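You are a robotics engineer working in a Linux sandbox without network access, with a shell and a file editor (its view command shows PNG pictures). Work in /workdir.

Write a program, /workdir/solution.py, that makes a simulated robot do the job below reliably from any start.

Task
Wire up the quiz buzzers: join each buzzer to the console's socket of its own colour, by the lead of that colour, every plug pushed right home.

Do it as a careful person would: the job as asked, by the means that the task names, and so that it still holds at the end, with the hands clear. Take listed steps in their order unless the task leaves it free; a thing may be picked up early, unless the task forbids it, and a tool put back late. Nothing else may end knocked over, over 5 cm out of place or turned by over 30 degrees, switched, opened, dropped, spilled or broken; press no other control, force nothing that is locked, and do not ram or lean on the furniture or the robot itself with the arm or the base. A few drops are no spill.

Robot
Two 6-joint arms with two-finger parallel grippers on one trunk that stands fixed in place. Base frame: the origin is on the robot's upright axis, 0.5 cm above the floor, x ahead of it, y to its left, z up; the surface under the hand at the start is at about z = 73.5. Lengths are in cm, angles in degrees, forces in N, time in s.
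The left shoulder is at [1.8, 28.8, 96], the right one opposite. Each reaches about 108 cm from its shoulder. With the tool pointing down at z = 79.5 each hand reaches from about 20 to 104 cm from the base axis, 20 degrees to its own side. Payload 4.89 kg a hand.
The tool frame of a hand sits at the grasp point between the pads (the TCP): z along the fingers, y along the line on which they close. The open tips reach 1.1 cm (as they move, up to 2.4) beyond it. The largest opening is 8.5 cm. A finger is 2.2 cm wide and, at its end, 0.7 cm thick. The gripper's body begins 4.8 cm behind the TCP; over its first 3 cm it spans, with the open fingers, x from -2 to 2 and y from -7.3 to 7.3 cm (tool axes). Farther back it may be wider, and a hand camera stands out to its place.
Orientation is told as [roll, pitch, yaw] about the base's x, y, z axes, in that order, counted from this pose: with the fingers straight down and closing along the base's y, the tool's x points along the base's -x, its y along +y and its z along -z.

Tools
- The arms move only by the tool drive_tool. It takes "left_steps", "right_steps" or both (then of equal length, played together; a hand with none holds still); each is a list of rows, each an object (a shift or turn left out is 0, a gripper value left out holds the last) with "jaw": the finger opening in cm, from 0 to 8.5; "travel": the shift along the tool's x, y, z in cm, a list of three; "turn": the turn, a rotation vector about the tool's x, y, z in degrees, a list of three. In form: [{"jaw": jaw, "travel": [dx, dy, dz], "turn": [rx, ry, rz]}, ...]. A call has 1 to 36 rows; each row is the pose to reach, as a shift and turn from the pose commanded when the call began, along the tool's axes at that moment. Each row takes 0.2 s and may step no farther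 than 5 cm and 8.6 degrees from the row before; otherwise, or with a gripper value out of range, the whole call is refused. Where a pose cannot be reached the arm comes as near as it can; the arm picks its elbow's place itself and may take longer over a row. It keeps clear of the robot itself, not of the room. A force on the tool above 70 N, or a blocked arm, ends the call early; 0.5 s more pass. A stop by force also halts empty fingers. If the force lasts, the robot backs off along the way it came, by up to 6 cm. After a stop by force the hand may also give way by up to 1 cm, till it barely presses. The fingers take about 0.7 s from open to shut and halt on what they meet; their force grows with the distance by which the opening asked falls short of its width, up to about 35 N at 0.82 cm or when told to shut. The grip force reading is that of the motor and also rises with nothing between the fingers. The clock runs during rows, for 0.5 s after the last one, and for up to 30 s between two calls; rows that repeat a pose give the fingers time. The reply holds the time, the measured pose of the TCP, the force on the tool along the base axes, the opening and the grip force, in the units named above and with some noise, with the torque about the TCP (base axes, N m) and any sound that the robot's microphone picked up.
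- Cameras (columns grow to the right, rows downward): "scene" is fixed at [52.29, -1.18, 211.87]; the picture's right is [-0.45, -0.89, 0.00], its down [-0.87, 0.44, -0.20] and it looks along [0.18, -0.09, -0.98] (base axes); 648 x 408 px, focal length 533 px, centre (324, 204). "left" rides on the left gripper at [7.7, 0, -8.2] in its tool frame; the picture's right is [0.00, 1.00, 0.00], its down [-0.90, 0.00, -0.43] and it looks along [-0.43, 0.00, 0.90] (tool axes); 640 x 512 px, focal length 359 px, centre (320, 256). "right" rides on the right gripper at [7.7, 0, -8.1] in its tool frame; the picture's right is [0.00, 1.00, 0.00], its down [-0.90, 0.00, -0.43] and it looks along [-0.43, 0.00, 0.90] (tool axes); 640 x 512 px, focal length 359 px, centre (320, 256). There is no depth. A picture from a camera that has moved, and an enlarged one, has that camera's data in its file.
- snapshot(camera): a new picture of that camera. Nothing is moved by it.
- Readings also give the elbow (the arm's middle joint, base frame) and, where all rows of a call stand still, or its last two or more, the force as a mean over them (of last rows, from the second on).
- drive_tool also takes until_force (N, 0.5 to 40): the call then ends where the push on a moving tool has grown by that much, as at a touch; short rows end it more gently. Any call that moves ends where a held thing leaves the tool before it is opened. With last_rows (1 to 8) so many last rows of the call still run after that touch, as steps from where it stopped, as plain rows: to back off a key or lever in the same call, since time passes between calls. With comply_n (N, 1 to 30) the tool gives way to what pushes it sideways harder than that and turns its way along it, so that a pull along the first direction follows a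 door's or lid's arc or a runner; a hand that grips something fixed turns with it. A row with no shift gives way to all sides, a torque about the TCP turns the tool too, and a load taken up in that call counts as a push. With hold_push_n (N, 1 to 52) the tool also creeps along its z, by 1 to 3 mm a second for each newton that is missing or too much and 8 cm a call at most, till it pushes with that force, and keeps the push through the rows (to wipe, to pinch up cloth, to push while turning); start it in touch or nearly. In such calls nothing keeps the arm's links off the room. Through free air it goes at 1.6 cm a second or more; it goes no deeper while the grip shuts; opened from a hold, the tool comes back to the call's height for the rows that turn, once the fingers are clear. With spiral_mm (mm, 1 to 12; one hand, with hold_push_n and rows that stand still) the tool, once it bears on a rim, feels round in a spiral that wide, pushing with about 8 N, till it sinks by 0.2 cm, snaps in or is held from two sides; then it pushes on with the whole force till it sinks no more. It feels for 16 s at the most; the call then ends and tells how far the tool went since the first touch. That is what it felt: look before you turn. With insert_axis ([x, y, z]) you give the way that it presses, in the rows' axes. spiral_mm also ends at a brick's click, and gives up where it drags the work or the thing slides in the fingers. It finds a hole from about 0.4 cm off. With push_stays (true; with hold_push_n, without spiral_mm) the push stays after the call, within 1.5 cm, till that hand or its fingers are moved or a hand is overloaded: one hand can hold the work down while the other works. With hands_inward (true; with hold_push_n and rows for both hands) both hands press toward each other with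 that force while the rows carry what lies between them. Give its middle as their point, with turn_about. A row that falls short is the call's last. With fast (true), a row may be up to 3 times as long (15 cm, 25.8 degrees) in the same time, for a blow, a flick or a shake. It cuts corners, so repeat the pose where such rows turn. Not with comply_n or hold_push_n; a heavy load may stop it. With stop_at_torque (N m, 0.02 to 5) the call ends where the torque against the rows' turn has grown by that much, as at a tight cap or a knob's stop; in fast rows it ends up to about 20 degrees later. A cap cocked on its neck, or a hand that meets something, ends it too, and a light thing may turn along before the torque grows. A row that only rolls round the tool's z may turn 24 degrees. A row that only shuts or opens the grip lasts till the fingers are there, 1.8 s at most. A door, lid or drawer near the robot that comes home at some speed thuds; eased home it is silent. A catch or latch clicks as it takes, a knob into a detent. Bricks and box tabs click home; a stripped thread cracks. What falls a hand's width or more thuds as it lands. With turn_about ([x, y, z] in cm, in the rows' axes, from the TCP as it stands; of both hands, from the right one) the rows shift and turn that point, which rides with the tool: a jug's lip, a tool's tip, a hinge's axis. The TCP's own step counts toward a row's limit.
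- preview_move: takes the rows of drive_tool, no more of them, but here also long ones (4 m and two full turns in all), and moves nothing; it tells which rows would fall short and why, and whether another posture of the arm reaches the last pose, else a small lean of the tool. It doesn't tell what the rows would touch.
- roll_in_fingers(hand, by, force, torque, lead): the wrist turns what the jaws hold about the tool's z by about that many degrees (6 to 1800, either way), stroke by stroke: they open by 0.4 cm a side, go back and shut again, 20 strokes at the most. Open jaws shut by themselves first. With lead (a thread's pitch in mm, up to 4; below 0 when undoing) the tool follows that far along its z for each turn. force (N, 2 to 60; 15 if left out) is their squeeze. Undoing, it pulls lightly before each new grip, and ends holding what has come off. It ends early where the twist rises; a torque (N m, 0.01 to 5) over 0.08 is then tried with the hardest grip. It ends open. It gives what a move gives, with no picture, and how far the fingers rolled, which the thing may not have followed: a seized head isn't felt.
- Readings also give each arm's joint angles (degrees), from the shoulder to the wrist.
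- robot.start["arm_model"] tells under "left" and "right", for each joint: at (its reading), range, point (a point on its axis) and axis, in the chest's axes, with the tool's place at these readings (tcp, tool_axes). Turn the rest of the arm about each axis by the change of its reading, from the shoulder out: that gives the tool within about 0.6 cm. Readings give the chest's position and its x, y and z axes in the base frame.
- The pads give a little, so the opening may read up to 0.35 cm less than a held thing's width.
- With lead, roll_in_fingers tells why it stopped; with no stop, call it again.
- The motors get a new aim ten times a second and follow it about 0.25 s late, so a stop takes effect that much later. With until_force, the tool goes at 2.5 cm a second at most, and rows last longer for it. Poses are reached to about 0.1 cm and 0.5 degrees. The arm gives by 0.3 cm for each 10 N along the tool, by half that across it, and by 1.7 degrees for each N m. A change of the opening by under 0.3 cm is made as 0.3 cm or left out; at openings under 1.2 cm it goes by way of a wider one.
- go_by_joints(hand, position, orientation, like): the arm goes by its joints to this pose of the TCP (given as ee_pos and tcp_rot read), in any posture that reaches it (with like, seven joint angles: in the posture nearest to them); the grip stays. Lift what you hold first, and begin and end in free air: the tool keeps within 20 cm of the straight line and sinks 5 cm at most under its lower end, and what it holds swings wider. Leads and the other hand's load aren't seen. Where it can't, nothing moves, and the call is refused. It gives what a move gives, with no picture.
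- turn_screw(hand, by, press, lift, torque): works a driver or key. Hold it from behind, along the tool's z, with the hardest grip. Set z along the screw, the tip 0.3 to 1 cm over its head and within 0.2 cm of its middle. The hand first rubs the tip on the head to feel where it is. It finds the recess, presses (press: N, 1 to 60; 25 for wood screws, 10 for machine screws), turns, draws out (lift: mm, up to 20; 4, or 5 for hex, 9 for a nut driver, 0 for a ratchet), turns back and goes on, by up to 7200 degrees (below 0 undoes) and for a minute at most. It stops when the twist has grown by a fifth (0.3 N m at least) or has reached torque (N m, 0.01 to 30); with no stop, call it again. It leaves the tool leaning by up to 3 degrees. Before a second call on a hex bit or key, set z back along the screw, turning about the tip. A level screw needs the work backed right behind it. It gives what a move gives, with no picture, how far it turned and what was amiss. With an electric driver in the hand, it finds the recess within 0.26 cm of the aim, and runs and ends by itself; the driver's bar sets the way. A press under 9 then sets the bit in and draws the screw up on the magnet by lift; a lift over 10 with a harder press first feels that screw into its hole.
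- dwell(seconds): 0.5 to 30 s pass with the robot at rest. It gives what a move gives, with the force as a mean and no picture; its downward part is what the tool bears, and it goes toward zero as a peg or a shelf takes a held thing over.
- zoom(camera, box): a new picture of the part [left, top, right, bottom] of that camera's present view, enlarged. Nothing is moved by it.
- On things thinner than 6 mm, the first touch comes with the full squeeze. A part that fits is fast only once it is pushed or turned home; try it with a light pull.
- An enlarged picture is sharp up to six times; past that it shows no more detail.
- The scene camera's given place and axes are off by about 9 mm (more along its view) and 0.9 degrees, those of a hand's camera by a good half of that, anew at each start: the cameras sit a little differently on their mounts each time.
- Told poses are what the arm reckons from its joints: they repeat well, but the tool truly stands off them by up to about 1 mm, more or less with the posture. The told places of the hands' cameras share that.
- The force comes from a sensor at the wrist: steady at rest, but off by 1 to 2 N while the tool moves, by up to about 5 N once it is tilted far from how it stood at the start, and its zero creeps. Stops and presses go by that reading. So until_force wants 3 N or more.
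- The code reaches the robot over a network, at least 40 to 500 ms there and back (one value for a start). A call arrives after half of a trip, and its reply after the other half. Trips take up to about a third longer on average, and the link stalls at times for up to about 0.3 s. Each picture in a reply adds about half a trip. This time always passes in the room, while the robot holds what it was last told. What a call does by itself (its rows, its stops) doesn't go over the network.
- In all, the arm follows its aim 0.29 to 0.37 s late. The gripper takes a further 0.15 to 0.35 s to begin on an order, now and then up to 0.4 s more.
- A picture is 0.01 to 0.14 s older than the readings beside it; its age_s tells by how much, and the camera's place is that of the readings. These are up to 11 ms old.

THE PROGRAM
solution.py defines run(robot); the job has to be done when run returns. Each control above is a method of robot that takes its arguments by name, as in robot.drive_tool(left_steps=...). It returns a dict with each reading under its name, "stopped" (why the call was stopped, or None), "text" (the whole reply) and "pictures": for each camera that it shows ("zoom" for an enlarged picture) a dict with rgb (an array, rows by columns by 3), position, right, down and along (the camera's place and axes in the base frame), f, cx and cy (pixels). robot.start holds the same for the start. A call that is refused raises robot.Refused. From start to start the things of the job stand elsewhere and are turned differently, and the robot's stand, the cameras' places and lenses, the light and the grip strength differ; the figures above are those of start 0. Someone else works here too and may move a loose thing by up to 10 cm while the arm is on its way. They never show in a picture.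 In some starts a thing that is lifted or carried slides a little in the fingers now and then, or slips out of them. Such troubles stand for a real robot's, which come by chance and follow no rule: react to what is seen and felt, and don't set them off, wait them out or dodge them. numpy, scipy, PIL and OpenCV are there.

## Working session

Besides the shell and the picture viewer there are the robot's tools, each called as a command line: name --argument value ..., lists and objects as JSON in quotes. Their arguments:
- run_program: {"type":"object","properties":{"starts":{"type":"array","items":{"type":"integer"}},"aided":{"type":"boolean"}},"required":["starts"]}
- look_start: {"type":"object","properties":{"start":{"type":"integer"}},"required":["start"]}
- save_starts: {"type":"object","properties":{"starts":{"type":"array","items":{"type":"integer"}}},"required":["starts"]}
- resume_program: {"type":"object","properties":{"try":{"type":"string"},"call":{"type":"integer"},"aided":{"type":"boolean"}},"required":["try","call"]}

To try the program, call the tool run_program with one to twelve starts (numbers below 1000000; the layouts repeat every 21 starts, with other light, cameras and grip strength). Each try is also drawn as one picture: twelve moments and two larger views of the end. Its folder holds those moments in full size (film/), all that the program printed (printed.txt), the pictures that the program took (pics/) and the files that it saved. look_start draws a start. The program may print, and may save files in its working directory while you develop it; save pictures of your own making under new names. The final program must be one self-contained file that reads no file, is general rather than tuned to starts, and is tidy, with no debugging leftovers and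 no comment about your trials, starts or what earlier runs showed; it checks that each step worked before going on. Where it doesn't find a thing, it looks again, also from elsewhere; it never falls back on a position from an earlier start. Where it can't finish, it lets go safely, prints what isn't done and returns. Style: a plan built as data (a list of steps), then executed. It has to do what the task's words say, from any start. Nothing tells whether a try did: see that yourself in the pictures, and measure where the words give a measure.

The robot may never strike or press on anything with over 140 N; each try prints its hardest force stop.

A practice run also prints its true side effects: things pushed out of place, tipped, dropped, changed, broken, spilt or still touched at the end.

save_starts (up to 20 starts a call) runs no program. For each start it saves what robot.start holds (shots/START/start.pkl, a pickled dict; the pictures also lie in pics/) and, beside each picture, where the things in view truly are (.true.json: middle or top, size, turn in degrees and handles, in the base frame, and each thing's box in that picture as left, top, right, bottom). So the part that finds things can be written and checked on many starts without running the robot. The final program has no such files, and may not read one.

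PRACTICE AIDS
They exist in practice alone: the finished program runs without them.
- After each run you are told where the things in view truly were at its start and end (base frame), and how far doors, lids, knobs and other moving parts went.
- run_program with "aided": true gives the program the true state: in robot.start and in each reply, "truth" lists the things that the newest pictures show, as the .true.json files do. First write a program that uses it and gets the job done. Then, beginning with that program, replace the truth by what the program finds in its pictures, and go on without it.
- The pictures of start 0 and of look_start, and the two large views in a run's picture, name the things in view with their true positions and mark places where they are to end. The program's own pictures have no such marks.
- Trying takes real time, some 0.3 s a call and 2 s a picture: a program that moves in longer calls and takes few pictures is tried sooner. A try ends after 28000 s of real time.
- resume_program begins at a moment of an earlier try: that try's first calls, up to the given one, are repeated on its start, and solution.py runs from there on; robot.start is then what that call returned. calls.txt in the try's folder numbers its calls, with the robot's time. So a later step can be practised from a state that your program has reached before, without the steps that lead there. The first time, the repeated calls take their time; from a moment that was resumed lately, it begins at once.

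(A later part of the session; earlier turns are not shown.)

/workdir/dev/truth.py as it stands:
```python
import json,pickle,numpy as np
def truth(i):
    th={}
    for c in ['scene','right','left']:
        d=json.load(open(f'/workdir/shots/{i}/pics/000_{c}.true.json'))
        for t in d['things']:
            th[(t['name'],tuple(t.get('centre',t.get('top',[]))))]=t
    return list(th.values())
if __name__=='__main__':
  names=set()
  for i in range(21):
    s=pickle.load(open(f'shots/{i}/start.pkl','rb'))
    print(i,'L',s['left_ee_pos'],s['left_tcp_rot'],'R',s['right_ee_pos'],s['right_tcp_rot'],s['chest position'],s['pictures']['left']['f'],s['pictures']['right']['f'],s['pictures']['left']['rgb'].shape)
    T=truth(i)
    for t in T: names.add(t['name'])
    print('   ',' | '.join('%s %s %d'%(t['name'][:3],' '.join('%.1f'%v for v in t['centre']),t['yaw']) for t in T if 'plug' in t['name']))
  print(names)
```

```bash
cd /workdir && cat src/h_job.py src/i_plan.py dev/wrap.py dev/mk.sh dev/log.sh dev/views.py dev/ed.py dev/pick.py dev/seq.py
```

```text
# ---------------------------------------------------------------- the job

STAND_OFF = 1.3
HOME_GAP = 0.2
# Where to look for a lead: x, y toward the side of its buzzer, and from how far.
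SEARCH = ((-19, 15, 34), (-6, 20, 30), (-22, 34, 32), (-19, -15, 34), (-28, 12, 28), (-6, -20, 30))


class Wiring(Bench):
    """The steps of the job."""

    def __init__(self, robot):
        super().__init__(robot)
        self.doubtful = set()   # sockets that may hold a plug that is not home
        self.missed = []        # places where a grasp did not work
        self.overview = None    # the last wide view and its labels

    def hand_cost(self, hand, place):
        spare = hand.spare(frame(place, pitch=-18) @ FINGERS_DOWN)
        return 0.1 * max(0, 7 - spare) + 0.1 * hand.parked - 0.004 * hand.side * place[1]

    def hand_for(self, place):
        return min(self.ready, key=lambda hand: self.hand_cost(hand, place))

    def best_grasp(self, name, view, labels):
        """The cheapest grasp in this view that brings a plug nearer to the socket, or None."""
        (kind, colour), socket, boxes = name, self.sockets[name], self.obstacles()
        seated = [self.sockets[other] for other in self.filled if other[1] == colour]
        targets = find_targets(view, labels, colour, seated)
        outward = np.sign(self.sockets["buzzer", colour][1]) * (1 if kind == "buzzer" else -1)
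        hand_costs = {hand: self.hand_cost(hand, socket) for hand in self.ready}
        grasps = []
        for target in targets:
            crowd = functools.cache(functools.partial(crowding, view, labels, colour, target))
            wrong_end = any(other.radius == BARREL_RADIUS
                            and outward * (other.pose[1, 3] - target.pose[1, 3]) > 1.2 for other in targets)
            for style in BARREL_STYLES if target.radius == BARREL_RADIUS else CORD_STYLES:
                place = transform(target.pose, (style.along, 0, 0))
                misses = sum(np.linalg.norm((place - missed)[:2]) < 1.0 for missed in self.missed)
                cost = target.cost + style.cost + crowd(style.along, style.jaw) + 2.5 * misses + 1.5 * wrong_end
                grasps += [Grasp(hand, target, style, cost + hand_costs[hand]) for hand in self.ready]
        return next((grasp for grasp in sorted(grasps, key=lambda grasp: grasp.cost)
                     if can_take(grasp.hand, grasp.target, grasp.style, socket, boxes)), None)

    def choose_grasp(self, name):
        """Look for the lead, then look at the chosen place from close above."""
        side, found = np.sign(self.sockets["buzzer", name[1]][1]), []
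        for attempt, (x, y, distance) in enumerate(SEARCH):
            place = np.array([x, side * y, 0])
            hand = self.hand_for(place if attempt else self.sockets[name])
            view = self.view_from(hand, place, distance, above=24)
            labels = self.labels(view, self.obstacles())
            if not attempt:
                self.overview = view, labels
            found += filter(None, [self.best_grasp(name, view, labels)])
            if found and found[-1].target.cost < UNSEEN_COST - 1:
                break
        grasp = min(found, key=lambda grasp: grasp.cost, default=None)
        for _ in range(3):
            if grasp is None:
                break
            aimed, (x, y, _) = grasp, grasp.target.pose[:3, 3]
            view = self.view_from(aimed.hand, (min(x, -3), y, 0), 22, above=21)
            labels = self.labels(view, self.obstacles())
            grasp = self.best_grasp(name, view, labels)
            if grasp and grasp.hand is aimed.hand and apart(grasp.target.pose, aimed.target.pose) < 4.5:
                return grasp, view, labels
        if found:
            self.missed.append(aimed.target.pose[:3, 3])
        raise Failed("no plug was found that can be taken")

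    def take(self, colour, grasp, top_view, top_labels):
        """Close the fingers on the target, and draw it from under whatever lies on its pin."""
        hand, target, style, _ = grasp
        boxes, tool = self.obstacles(), grip_pose(target, style)
        hand.travel(tool @ frame((0, 0, -11)), tool @ frame((0, 0, -5)), jaw=style.jaw)
        self.missed.append(transform(target.pose, (style.along, 0, 0)))
        if target.radius == BARREL_RADIUS:
            view = hand.look()
            pose, _ = refit([top_view, view], target.pose, (0.25, 0.15, 0.25, 5, 2))
            if likeness(view, self.labels(view, boxes), colour, state_of(pose)[None])[0] < 0.4:
                raise Failed("the plug is no longer where it was")
            if room_for(grip_pose(target._replace(pose=pose), style), style.jaw, boxes) > 0.1:
                target = target._replace(pose=pose)
                tool = grip_pose(target, style)
        short = hand.feel(tool @ frame((0, 0, -4)), tool)
        if 0.3 < short < 1.6 and room_for(tool, style.jaw + 1, boxes) > 0.1:
            hand.grip(style.jaw + 1)
            hand.grip(style.jaw)
            short = hand.feel(tool)
        if short > 0.5:
            raise Failed("something is in the way of the fingers")
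        hand.grip(0)
        if not -0.4 < hand.opening - 2 * target.radius < 0.12:
            hand.release()
            raise Failed("the fingers did not close on the lead")
        self.missed.pop()
        hand.held = in_hand(hand.pose, target.pose)
        pin = transform(target.pose, grid(np.linspace(1, PIN_TIP, 12), (-0.5, 0, 0.5)))
        seen = top_view.sample(top_labels, pin, HIDDEN)
        crossed = np.sum((seen < TABLE) & (seen != COLOURS.index(colour))) > 2
        drawn = shifted(hand.pose, (0, 0, 0.5) - 3.5 * target.pose[:3, 0] * (1, 1, 0))
        if (target.radius == BARREL_RADIUS and (crossed or clearance(pin + (0, 0, 2.5), boxes) < 0.1)
                and all(room_for(pose, 1.4, boxes) > 0.25 for pose in between(hand.pose, drawn, 1))):
            hand.feel(drawn, force=TUG)

    def carry(self, hand, goal, heights):
        """Lift what the hand holds, bring it round the fixed things and lower it to the goal."""
        start, boxes = hand.pose, self.obstacles()
        way = way_round(fingertips(start), fingertips(goal), self.sockets)
        covered = np.r_[0, np.cumsum(np.linalg.norm(np.diff(way, axis=0), axis=1))]
        first, last = tool_angles(start), tool_angles(goal)
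        parts = np.linspace(0, 1, int(max(covered[-1] / 1.3, abs(last - first).max() / 6)) + 2)
        points = np.vstack([gripper_points(1.4), transform(hand.held, PLUG_POINTS)])
        for height in heights:
            poses = [frame([np.interp(part * covered[-1], covered, axis) for axis in (way + (0, 0, height)).T],
                           *(first + part * (last - first))) @ FINGERS_DOWN @ frame((0, 0, -FINGER_TIP))
                     for part in parts]
            if all(clearance(transform(pose, points), boxes) > 0.6 for pose in poses):
                break
        width = hand.opening
        stopped = hand.move(*poses, goal, stride=1.5, until_force=TUG)
        if hand.opening < 0.7 * width:
            raise Failed("the lead slipped out of the fingers")
        if stopped and apart(hand.pose, goal) > 1.0:
            raise Failed("the lead was caught on its way")

    def lay_clear(self, hand, name, behind=0):
        """Lay the held lead down with its plug in the open, where it can be taken firmly."""
        colour, socket, boxes = name[1], self.sockets[name], self.obstacles()
        tethers = [self.sockets[other] for other in self.filled if other[1] == colour]
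        here = hand.pose @ hand.held @ frame((behind, 0, 0))
        near = grid(np.linspace(-2.5, 2, 12), np.linspace(-2.6, 2.6, 13))
        around = grid(np.linspace(-5, 5.5, 20), np.linspace(-4, 4, 17))

        def cost(spot):
            return (30 * clutter(*self.overview, transform(spot, near), colour, 0.4)
                    + 15 * clutter(*self.overview, transform(spot, around), colour, 0.2)
                    + 0.08 * apart(spot, here) + max(0, 4 - apart(spot, here))
                    + 0.01 * abs(heading(spot[:3, 0])) + 0.2 * bool(behind) * max(0, spot[0, 3] + 5 - here[0, 3])
                    + sum(max(0, np.linalg.norm(spot[:3, 3] - tether) - 24) for tether in tethers))

        spots = [frame(place, yaw=yaw) for yaw in (0, -35, 35, -70, 70)
                 for place in grid(range(-22, -7, 2), range(-36, 37, 2), (BARREL_RADIUS + 0.1,))]
        for spot in sorted(spots, key=cost):
            tool = spot @ frame((-min(behind, spot[0, 3] + 26), 0, 0)) @ inverse(hand.held)
            target = Target(spot, BARREL_RADIUS, 0, 0)
            if (abs(tool_angles(tool)[2]) < WRIST_TURN and hand.reaches(tool) and room_for(tool, 2.2, boxes) > 1
                    and room_for(grip_pose(target, BARREL_STYLES[0]), 2.2, boxes) > 2
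                    and any(can_take(other, target, BARREL_STYLES[0]._replace(tilt=24), socket, boxes)
                            for other in self.ready)):
                self.carry(hand, tool, (3, 6, 9.5))
                break
        self.let_go(hand)

    def let_go(self, hand):
        """Put down what the hand holds where it is, and draw the hand clear."""
        if hand.held is not None:
            drop = fingertips(hand.pose)[2] - 0.6
            if drop > 0.5 and hand.opening > 0.05:
                hand.feel(shifted(hand.pose, (0, 0, -drop)))
            hand.release()
        elif hand.pose[2, 3] < 9:
            hand.move(hand.pose @ frame((0, 0, -8)))

    def aim(self, hand, name):
        """Measure how the plug sits in the fingers; gives the hole as this hand sees it."""
        socket = self.sockets[name]
        view = hand.look(closely_at=(hand.pose @ hand.held)[:3, 3] + (0.5, 0, 0))
        guess = view.tool @ hand.held
        guesses = [guess @ frame((x, 0, z), pitch=pitch) for x, z, pitch in
                   ((0, 0, 0), (-0.8, 0, 0), (0.8, 0, 0), (0, 0.5, 0), (0, 0, -12), (0, 0, 12))]
        fits = [refit([view], pose, (0.4, 0.08, 0.25, 5, 0.8)) for pose in guesses]
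        pose, fit = max(fits, key=lambda result: result[1] + 0.04 * (result is fits[0]))
        if fit < 0.3:
            raise Failed("the plug cannot be made out in the fingers")
        hand.held = inverse(view.tool) @ pose
        if bite(hand.held) < 0.35 or not -42 < tool_angles(before(socket, hand.held, 0))[1] < -7:
            raise Failed("the plug has slid in the fingers")
        hole = hole_middle(view, name[1], socket)
        return socket if hole is None or np.linalg.norm(hole - socket) > 0.45 else hole

    def push_home(self, hand, socket):
        """Feel for the hole and push; tells whether the pin went in."""
        axis = hand.held[:3, 0].tolist()
        for force in (40, 52):
            hand.drive([{}] * 10, hold_push_n=force, insert_axis=axis, spiral_mm=4)
            snapped = "snap" in hand.reply["text"].partition("heard:")[2]
            gap = socket[0] - SEATED - (hand.pose @ hand.held)[0, 3]
            if snapped or gap > 1.6:
                return snapped
            axis = hand.pose[0, :3].tolist()
        return True

    def insert(self, hand, name):
        socket = self.sockets[name]
        for _ in range(2):
            hole = self.aim(hand, name)
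            hand.feel(before(hole, hand.held, 0.9), before(hole, hand.held, 0.4), force=TUG)
            self.doubtful.add(name)
            if self.push_home(hand, socket):
                hand.release()
                return
            back = (hand.pose @ hand.held)[0, 3] - (socket[0] - PIN_TIP - STAND_OFF)
            hand.move(shifted(hand.pose, (-back, 0, 0)), stride=0.5)
        raise Failed("the pin did not find the hole")

    def push_again(self, name, gap):
        """Take a plug that sticks part way in its socket, and push it home."""
        socket, style = self.sockets[name], BARREL_STYLES[0]._replace(tilt=21)
        hand = self.use(self.hand_for(socket))
        plug = frame(socket - (SEATED + gap, 0, 0))
        tool = grip_pose(Target(plug, BARREL_RADIUS, 0, 0), style) @ frame((0, 0, 0.3))
        hand.travel(tool @ frame((0, 0, -8)), tool @ frame((0, 0, -4)), jaw=style.jaw)
        if hand.feel(tool) > 0.5:
            raise Failed("something is in the way of the fingers")
        hand.grip(0)
        if abs(hand.opening - 2 * BARREL_RADIUS) < 0.2:
            hand.held = in_hand(hand.pose, plug)
            self.push_home(hand, socket)
        hand.release()

    def inspect(self, name):
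        """Look at a socket and note whether it is filled; gives its plug's gap, None if empty."""
        socket, gaps = self.sockets[name], []
        hand = self.hand_for(socket)
        for yaw, tilt, above in ((0, 15, 14), (25, 18, 8), (-25, 18, 8)):
            view = self.view_from(hand, socket - (3, 0, 0), 20, yaw=yaw, tilt=tilt, above=above)
            gap = plug_gap(view, self.labels(view, []), name[1], socket)
            if gap is not None and gap < HOME_GAP:
                self.filled.add(name)
                return gap
            gaps += [] if gap is None else [gap]
        self.filled.discard(name)
        return float(np.median(gaps)) if len(gaps) > 1 else None

    def connect(self, name):
        """Get a plug of the socket's colour home in it."""
        if name not in self.sockets or ("buzzer", name[1]) not in self.sockets:
            raise Failed("the buzzer was not found")
        gap = self.inspect(name) if name in self.doubtful else None
        if name in self.filled:
            return
        if gap is not None:
            self.push_again(name, gap)
        else:
            self.doubtful.discard(name)
            self.fetch_and_insert(name)
        self.inspect(name)
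        if name not in self.filled:
            raise Failed("the plug is not home")

    def fetch_and_insert(self, name):
        for _ in range(3):
            grasp, view, labels = self.choose_grasp(name)
            hand = grasp.hand
            self.take(name[1], grasp, view, labels)
            if grasp.style.firm:
                break
            self.lay_clear(hand, name, grasp.target.behind)
        else:
            raise Failed("the plug does not come to lie in the open")
        self.carry(hand, before(self.sockets[name], hand.held, STAND_OFF), (6.5, 9.5))
        try:
            self.insert(hand, name)
        except Failed:
            if hand.opening > BARREL_RADIUS:
                self.lay_clear(hand, name)
            raise

    def withdraw(self):
        for hand in self.hands:
            self.let_go(hand)
            hand.park()


# ---------------------------------------------------------------- the plan

Step = namedtuple("Step", "action arguments tries")


def wiring_order(sockets):
    """The sockets in an order in which finished leads cover few of the plugs still to be taken."""
    order = []
    for side in (1, -1):
        buzzers = sorted((colour for (kind, colour), place in sockets.items()
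                          if kind == "buzzer" and side * place[1] > 0),
                         key=lambda colour: side * sockets["buzzer", colour][1])
        order += [("buzzer", colour) for colour in buzzers[:1]]
        for colour in sorted(buzzers, key=lambda colour: -side * sockets["console", colour][1]):
            order += [name for name in (("buzzer", colour), ("console", colour)) if name not in order]
    return order


def wiring_plan(sockets):
    """Connect every socket; then go over them all again, mending what is not home."""
    order = wiring_order(sockets)
    return [Step(Wiring.connect, (name,), tries) for tries in (4, 4) for name in order]


def execute(job, plan):
    for step in plan:
        for _ in range(step.tries):
            try:
                for hand in job.ready:
                    job.let_go(hand)
                step.action(job, *step.arguments)
                break
            except Failed as reason:
                print(step.action.__name__, *itertools.chain(*step.arguments), "-", reason)


def run(robot):
    job = Wiring(robot)
    execute(job, [Step(Wiring.survey, (), 3)])
    execute(job, wiring_plan(job.sockets) + [Step(Wiring.withdraw, (), 3)])
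    undone = [f"{colour} {kind} plug" for colour in COLOURS for kind in ("buzzer", "console")
              if (kind, colour) not in job.filled]
    print("Not home: " + ", ".join(undone) if undone else "All twelve plugs are home.")


# ---- development wrapper
import pickle as _pk, time as _tm
np.set_printoptions(precision=2,suppress=True,linewidth=200)
class _Logged:
    def __init__(s,robot):
        s._r=robot;s.start=robot.start;s.Refused=robot.Refused;s.n=0;s.t0=_tm.time();s.t=0;s.truth=None
    def __getattr__(s,k):
        f=getattr(s._r,k)
        def call(**kw):
            r=f(**kw);s.n+=1;s.t=r.get('time_s',s.t)
            if r.get('pictures'): s.truth=r.get('truth')
            return r
        return call
def _extra(r): return [l for l in r['text'].split('\n') if not l.startswith(('left_','right_','left joints','right joints','chest','time','stopped in'))]
def note(*a): print('[%d %.0f/%.0f]'%(_R.n,_R.t,_tm.time()-_R.t0),*a)
_look,_drive=Hand.look,Hand.drive
def _l(s,closely_at=None):
    import sys
    v=_look(s,closely_at);fr=sys._getframe(1);tag=fr.f_code.co_name+'<'+fr.f_back.f_code.co_name
    d={k:x for k,x in v.__dict__.items() if k not in('smooth','rgb')}
    d.update(png=cv2.imencode('.png',v.rgb)[1],hand=s.name,bench=s.bench,n=_R.n,tag=tag,truth=_R.truth,sockets=dict(_B[0].sockets),filled=set(_B[0].filled))
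    with open('views.pkl','ab') as f: _pk.dump(d,f)
    note('   look',tag);return v
def _d(s,rows,**o):
    r=_drive(s,rows,**o);p=s.pose
    note('   ',s.name[0],len(rows),{k[:5]:v for k,v in o.items() if k!='insert_axis'} or '',p[:3,3],Rotation.from_matrix((p@FINGERS_DOWN)[:3,:3]).as_euler('xyz',degrees=True).round(1),'F',s.force.round(1),'w',s.opening,(r or '')[:170].replace('the force on the tool changed by as much as was asked; the commanded pose now lies on the row\'s line, as far along as the tool got','FORCE'),*_extra(s.reply))
    return r
Hand.look,Hand.drive=_l,_d
_B=[];_init=Bench.__init__
def _i(s,r): _B.append(s);_init(s,r)
Bench.__init__=_i
def _spy(owner,name,show):
    f=owner[name] if isinstance(owner,dict) else getattr(owner,name)
    def g(*a,**k):
        r=f(*a,**k);note('  ',name,*show(r,*a));return r
    if isinstance(owner,dict): owner[name]=g
    else: setattr(owner,name,g)
_spy(Wiring,'best_grasp',lambda r,s,n,*a:(n,None) if r is None else (n,r.hand.name,state_of(r.target.pose),'behind %.1f tc %.1f'%r.target[2:],r.style[:6],'cost %.1f'%r.cost))
_spy(Wiring,'aim',lambda r,s,h,n:(n,r-s.sockets[n],state_of(h.pose@h.held),'bite %.2f'%bite(h.held)))
_spy(globals(),'plug_gap',lambda r,v,l,c,s:(c,s,r))
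_spy(globals(),'refit',lambda r,v,p,s:(state_of(inverse(p)@r[0]),'%.2f'%r[1]))
_conn=Wiring.connect
def connect(s,n): note('=== connect',n);_conn(s,n)
Wiring.connect=connect
_run=run
def run(robot):
    global _R
    _R=_Logged(robot);_run(_R);note('end')
cd /workdir; cat src/*.py $@ dev/wrap.py > solution.py; python3 -c "import ast;ast.parse(open('solution.py').read())"; python3 -m pyflakes solution.py 2>/dev/null | head
#!/bin/bash
# log.sh RUN from to
f=/workdir/runs/$1/log.txt; [ -f $f ] || f=/workdir/runs/$1/printed.txt
awk -v a=$2 -v b=$3 '/^\[/{n=substr($1,2)+0} n>=a&&n<=b' $f | grep -v -E "refit" | sed -E -e 's/^\[([0-9]+) [0-9]+\/[0-9]+\] +/\1 /' -e 's/ +/ /g' -e 's/\[ /[/g' -e 's/stops so far.*//' -e 's/; the commanded pose is now the measured one//' -e 's/\((left|right) hand\)//' -e 's/it sank and bears again, or is held from two sides/SANK/' -e 's/the (left|right) tool went since the first touch/went/' -e "s/'//g" -e 's/view_from<//' -e 's/<fetch_and_insert//'| cut -c1-${4:-230}
import pickle,glob,sys
exec(''.join(open(f).read() for f in sorted(glob.glob('/workdir/src/*.py'))))
from mont import mont
np.set_printoptions(precision=2,suppress=True,linewidth=180)
PAL=np.array([(255,0,0),(255,255,0),(0,200,0),(0,80,255),(255,255,255),(200,0,200),(90,70,50),(0,0,0),(0,200,200),(60,60,90)],np.uint8)
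def views(run,want=None):
    out={}
    with open(f'/workdir/runs/{run}/views.pkl','rb') as f:
        while True:
            try: d=pickle.load(f)
            except EOFError: break
            if want and not want(d): continue
            v=View.__new__(View);v.__dict__.update(d);v.rgb=cv2.imdecode(d['png'],1);v.smooth=cv2.GaussianBlur(v.rgb.astype(np.float32),(0,0),0.7);out[d['n']]=v
    return out
def bench_of(v):
    b=Wiring.__new__(Wiring);b.sockets=v.sockets;b.filled=v.filled;return b
if __name__=='__main__':
    ns=eval(sys.argv[2]);V=views(sys.argv[1],(lambda d:ns in d['tag']) if isinstance(ns,str) else (lambda d:d['n'] in ns))
    cols=int(sys.argv[3]) if len(sys.argv)>3 else 2;w=int(sys.argv[4]) if len(sys.argv)>4 else 640
    mont([v.rgb for v in V.values()],'/workdir/out/a.png',cols,(w,w*4//5),['%d %s'%(n,v.tag) for n,v in V.items()])
def sub(f,a,b):
    p='/workdir/'+f;s=open(p).read();assert s.count(a)==1,(f,s.count(a),a);open(p,'w').write(s.replace(a,b))
def span(f,a,z,b):
    p='/workdir/'+f;s=open(p).read();assert s.count(a)==1,(f,s.count(a),a);i=s.index(a);j=s.index(z,i) if z else len(s);open(p,'w').write(s[:i]+b+s[j:])
from views import *
# pick.py cols width run:n,n run:n
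ims=[];tags=[]
for a in sys.argv[3:]:
    r,ns=a.split(':');ns=eval('['+ns+']')
    V=views(r,lambda d:d['n'] in ns)
    ims+=[v.rgb for v in V.values()];tags+=['%s %d'%(r[9:],n) for n in V]
w=int(sys.argv[2]);mont(ims,'/workdir/out/a.png',int(sys.argv[1]),(w,w*4//5),tags)
from views import *
lo,hi=(int(sys.argv[2]),int(sys.argv[3])) if len(sys.argv)>3 else (0,9999)
V=views(sys.argv[1],lambda d:lo<=d['n']<=hi and ('choose' in d['tag'] or 'overview' in d['tag']) and d['camera'][2,3]>31)
print(list(V))
mont([v.rgb[:360] for v in V.values()][:25],'/workdir/out/%s.png'%(sys.argv[4] if len(sys.argv)>4 else 'a'),5,(384,216),list(V))
```

```bash
cd /workdir && ls runs/ && ls runs/009_start0 runs/009_start0/film | head -40; cat dev/lay.py; ls out shots | head -80
```

```text
003_start0
006_start0
006_start20
006_start7
007_start0
008_start0
009_start0
009_start1
009_start4
009_start7
runs/009_start0:
calls.txt
film
film.png
pics
printed.txt
solution.py
views.pkl

runs/009_start0/film:
00_0s.png
01_25s.png
02_70s.png
03_105s.png
04_141s.png
05_216s.png
06_291s.png
07_435s.png
08_558s.png
09_699s.png
10_967s.png
11_1043s.png
from views import *
from truth import truth
ims=[]
for i in range(21):
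    s=pickle.load(open(f'/workdir/shots/{i}/start.pkl','rb'));v=View(s['pictures']['scene'])
    T=[t for t in truth(i) if 'plug' in t['name']]
    yaw=np.median([t['yaw']+90 for t in T]);c=np.mean([t['centre'] for t in T if t['name'][0] in 'yw'],0)
    F=frame((c[0],c[1],75),yaw=yaw)
    ys,xs=np.meshgrid(np.linspace(45,-45,630),np.linspace(28,-28,392))
    ims.append(v.sample(v.rgb.astype(np.float32),transform(F,np.stack([xs,ys,0*xs],-1))).astype(np.uint8))
sel=[0,2,3,4,5,6,8,11,12,13,16,20]
mont([ims[i] for i in sel],'/workdir/out/a.png',3,(630,392),sel)
out:
a.png
b.png
c.png
h0.png
h1.png
sheet0.png
sheet1.png
sheet2.png
sheet3.png

shots:
0
1
10
11
12
13
14
15
16
17
18
19
2
20
21
22
23
24
25
26
27
28
29
3
30
31
32
33
34
35
36
37
38
39
4
40
41
42
43
44
45
46
47
48
49
5
50
51
52
53
54
55
56
57
58
59
6
60
7
8
9
```

View /workdir/runs/009_start1/film.png

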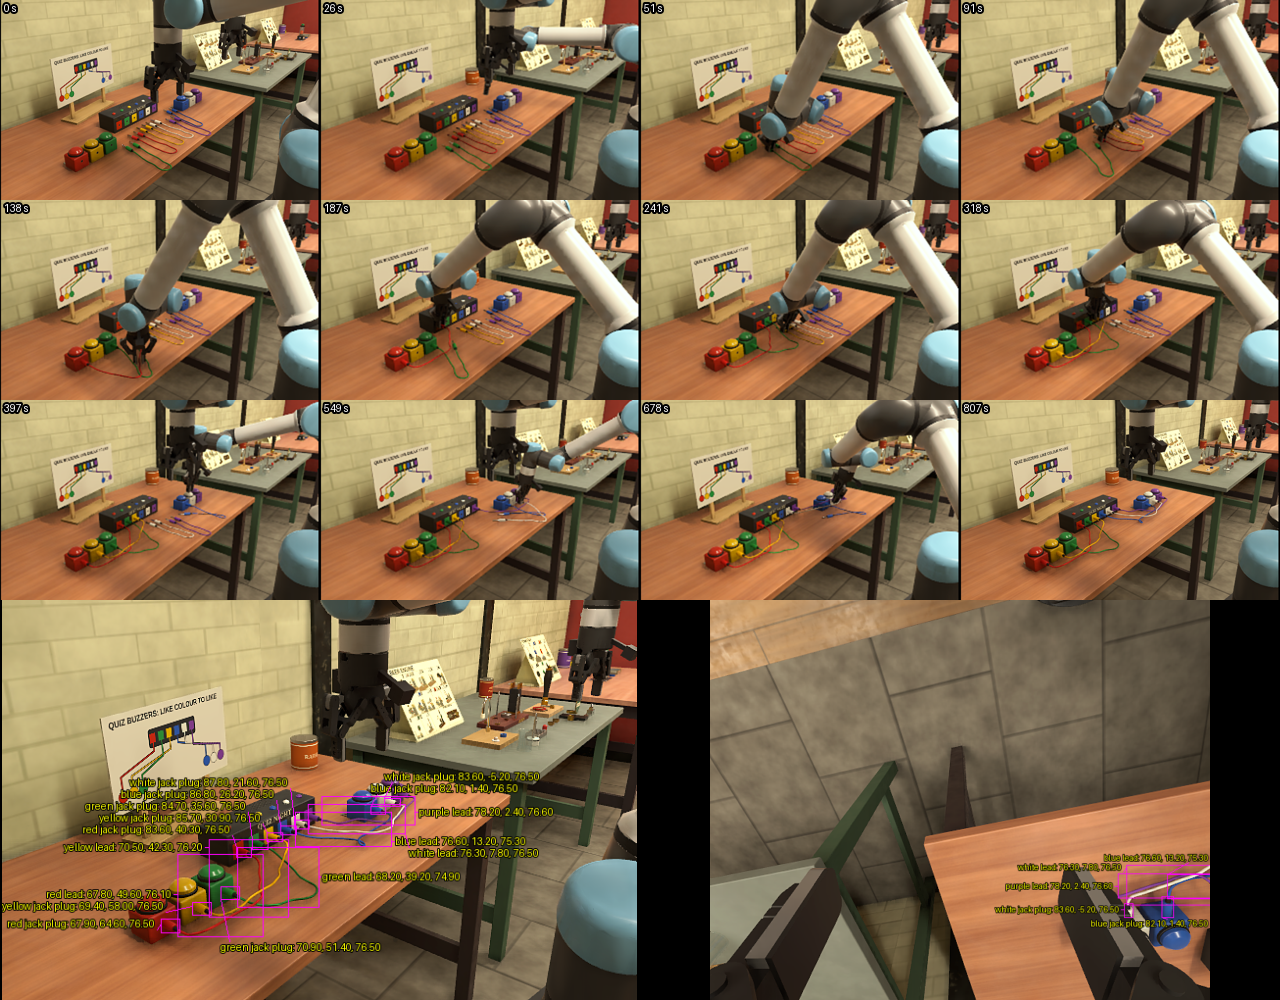

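```bash
cd /workdir/dev && python3 seq.py 009_start1 0 9999 a && python3 seq.py 009_start7 0 9999 b
```

```text
[27, 44, 61, 71, 88, 105, 122, 140, 156, 177, 197, 215, 239, 255, 268, 281, 294, 334, 344]
[26, 42, 59, 75, 91, 108, 125, 141, 165, 192, 216, 232, 259, 272, 282, 294, 310, 320, 338, 369, 404, 408, 418, 435, 448, 461, 472, 511, 519, 532, 543]
```

View /workdir/out/a.png

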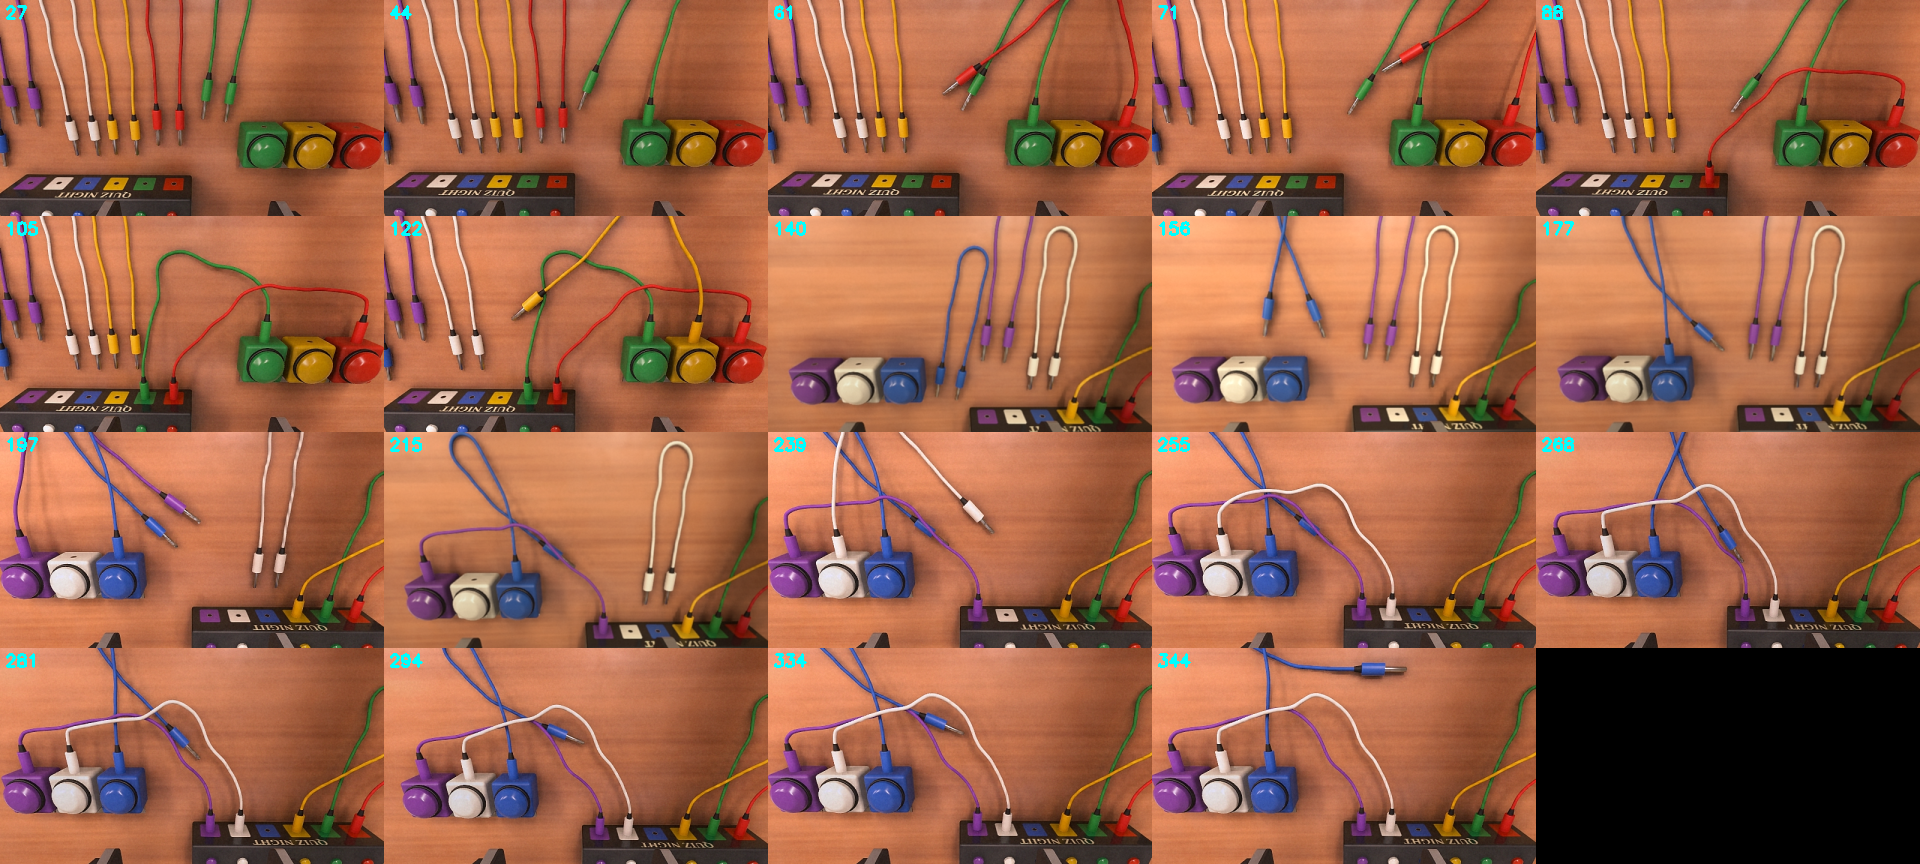

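View /workdir/out/b.png

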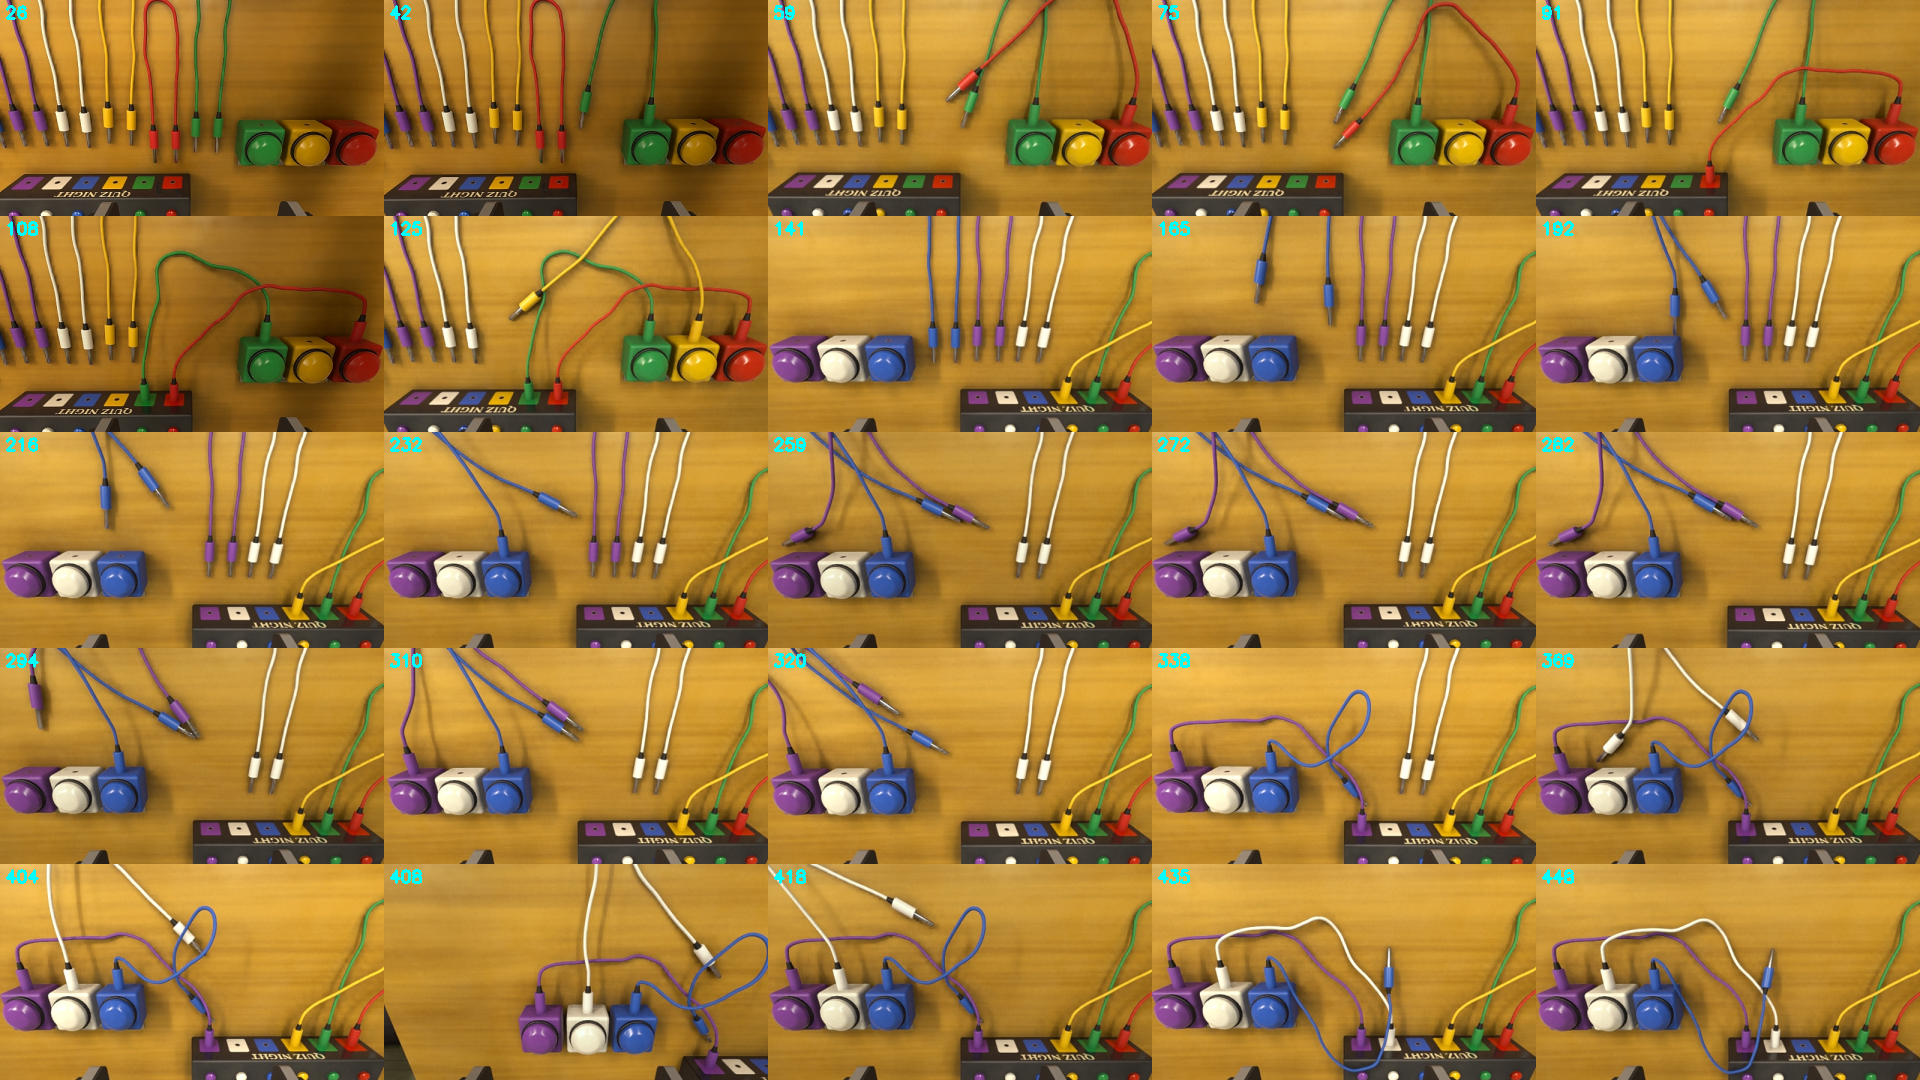

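```bash
cd /workdir/dev && python3 pick.py 4 480 009_start7:149,173,240,70 009_start4:203,245 009_start0:84 009_start1:151; ./log.sh 009_start0 326 342; ./log.sh 009_start1 26 45
```

```text
326 look choose_grasp
326 best_grasp (console, blue) right [-10.06 -17.67 0.7 -0. 13.5 ] behind 0.0 tc 0.4 (True, 0.15, 18, 0, 2.2, 0) cost 7.5
327 r 4 [-4.97 -17.6 14.29] [-0.3 0.4 0.3] F [0.1 -0.3 0.3] w 8.53 
328 look choose_grasp
328 best_grasp (console, blue) right [-13.83 -18.49 0.21 -0. 13.43] behind 6.0 tc 7.4 (False, 0, 0, 0, 1.7, 0) cost 12.3
329 r 5 [-13.79 -18.42 7.34] [-0.1 -0.2 13.1] F [0.1 0.1 0.3] w 1.67 
330 r 11 {until: 4} [-13.85 -18.51 2.41] [-0.1 -0.2 13.6] F [-0.2 0.3 0.8] w 1.65 stopped in row 11 : FORCE
331 r 1 [-13.85 -18.51 2.41] [-0.1 -0.2 13.6] F [-0.1 0.5 0.6] w 0.32 
332 r 16 {until: 7} [-17.39 -14.01 5.34] [-0.1 0.1 7.3] F [1.9 -4. -1.5] w 0.32 stopped in row 9 : FORCE
connect console blue - the lead was caught on its way
333 r 5 {until: 4} [-17.36 -13.96 3.17] [-0.1 0.1 7.4] F [0.4 -2.6 0. ] w 0.32 
334 r 1 [-17.36 -13.97 3.15] [-0.1 0.1 7.4] F [1.5 -3.5 0.2] w 1.24 
335 r 3 [-16.6 -14.31 10.2 ] [-0.8 -0.3 6.5] F [32.9 -6.7 -24.2] w 1.27 
335 === connect (console, blue)
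336 r 5 [-14.99 -16.66 14.37] [-5.8 -2. 3.5] F [17.4 -18.8 -27.1] w 6.67 stopped in row 4 : the force on the tool passed its limit at 101 N (the readings are from after the stop) 
connect console blue - the right arm was stopped on its way
336 === connect (console, blue)
337 r 4 [-13.91 -17.48 15.63] [-7.4 -1.8 1.6] F [12. -14.8 -27.8] w 6.59 stopped in row 3 : the force on the tool passed its limit at 105 N (the readings are from after the stop) 
connect console blue - the right arm was stopped on its way
337 === connect (console, blue)
338 r 3 [-13.22 -17.92 16.5 ] [-9.5 -1.9 0.3] F [11.5 -11.3 -28.2] w 6.16 stopped in row 3 : the force on the tool passed its limit at 109 N (the readings are from after the stop) 
connect console blue - the right arm was stopped on its way
338 === connect (buzzer, green)
339 r 7 [-14.22 -18.24 15.99] [-7.9 -3.5 -1. ] F [20.8 8.7 -25.9] w 5.64 stopped in row 3 : the force on the tool passed its limit at 92 N (the readings are from after the stop) 
connect buzzer green - the right arm was stopped on its way
339 === connect (buzzer, green)
340 r 7 [-33.43 -29.19 33.47] [1.2 0.7 13.7] F [0.4 -0.1 0. ] w 5.64 
341 l 11 [-12.07 25.56 15.68] [-0.1 -14.5 -0.1] F [-0.5 -0.4 0.9] w 8.53 
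342 look inspect
342 plug_gap green [-9.99 25.6 3.2 ] -0.06594385418734561
342 === connect (buzzer, red)
26 l 7 [-11.17 15.18 25.02] [0. 0.6 0. ] F [-0.5 0.1 -0.3] w 8.51 
27 look choose_grasp
27 best_grasp (buzzer, green) left [-14.35 20.71 0.7 0. -6.62] behind 0.0 tc 0.0 (True, -0.3, 18, 0, 2.2, 0) cost -0.1
28 l 4 [-7.39 20.92 13.09] [-0.1 -0.2 -0.1] F [-0.6 -0.4 0.2] w 8.51 
29 look choose_grasp
29 best_grasp (buzzer, green) left [-14.32 20.73 0.7 0. -6.21] behind 0.0 tc 0.0 (True, -0.3, 18, 0, 2.2, 0) cost -0.1
30 l 5 [-16.84 20.99 7.56] [-0.1 -18. -6.2] F [-0.1 0.2 -1.1] w 2.16 
31 look take
32 l 12 {until: 4} [-15.21 20.79 2.72] [0.3 -17.6 -7.9] F [-0.7 -0. -0.9] w 2.16 
33 l 1 [-15.21 20.79 2.71] [0.3 -17.6 -7.9] F [-0.6 -0.1 -1.1] w 1.43 
34 l 8 {until: 7} [-18.66 21.3 3.28] [0.3 -17.7 -7.9] F [-0.2 -0.3 -1.8] w 1.43 
35 l 11 {until: 7} [-16.66 25.59 5.15] [-0.2 -17.9 0.2] F [-0. -0.2 -1. ] w 1.43 
36 look aim<g
36 aim (buzzer, green) [0. 0.03 0.02] [-15.5 25.63 3.08 -0.92 0.69] bite 1.65
37 l 2 {until: 7} [-15.98 25.54 5.23] [-0.1 -17.2 -0.3] F [-0.8 -0.2 -1.3] w 1.43 
38 l 10 {hold_: 40, spira: 4} [-11.27 25.61 5.17] [-0.4 -7.2 -0.4] F [-3.7 0.8 3.4] w 1.43 stopped in row 10 : SANK went: [2.78, 0.66, -0.08] heard: snap
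39 l 1 [-11.29 25.59 5.07] [-0.4 -7.2 -0.4] F [-1.3 0.2 0.1] w 2.2 
40 l 3 [-12.22 25.63 12.99] [-0.4 -7.3 -0.4] F [-0.3 0.6 -0.7] w 2.2 
41 l 2 [-11.35 25.78 14.86] [-0.1 -14.9 0. ] F [-0.7 0.3 -0.8] w 8.51 
42 look inspect
42 plug_gap green [-9.99 25.58 3.2 ] 0.008520201598550159
42 === connect (buzzer, red)
43 l 4 [-11.2 15.22 25.09] [0.3 -0.3 0. ] F [-0.1 0.3 0.5] w 8.51 
44 look choose_grasp
44 best_grasp (buzzer, red) left [-10.27 13.03 0.7 0. -0.5 ] behind 0.0 tc 0.0 (True, -0.3, 18, 0, 2.2, 0) cost -0.2
45 l 4 [-3.38 13.16 13.09] [-0.1 0.2 0. ] F [-0. 0.8 0.6] w 8.51 
```

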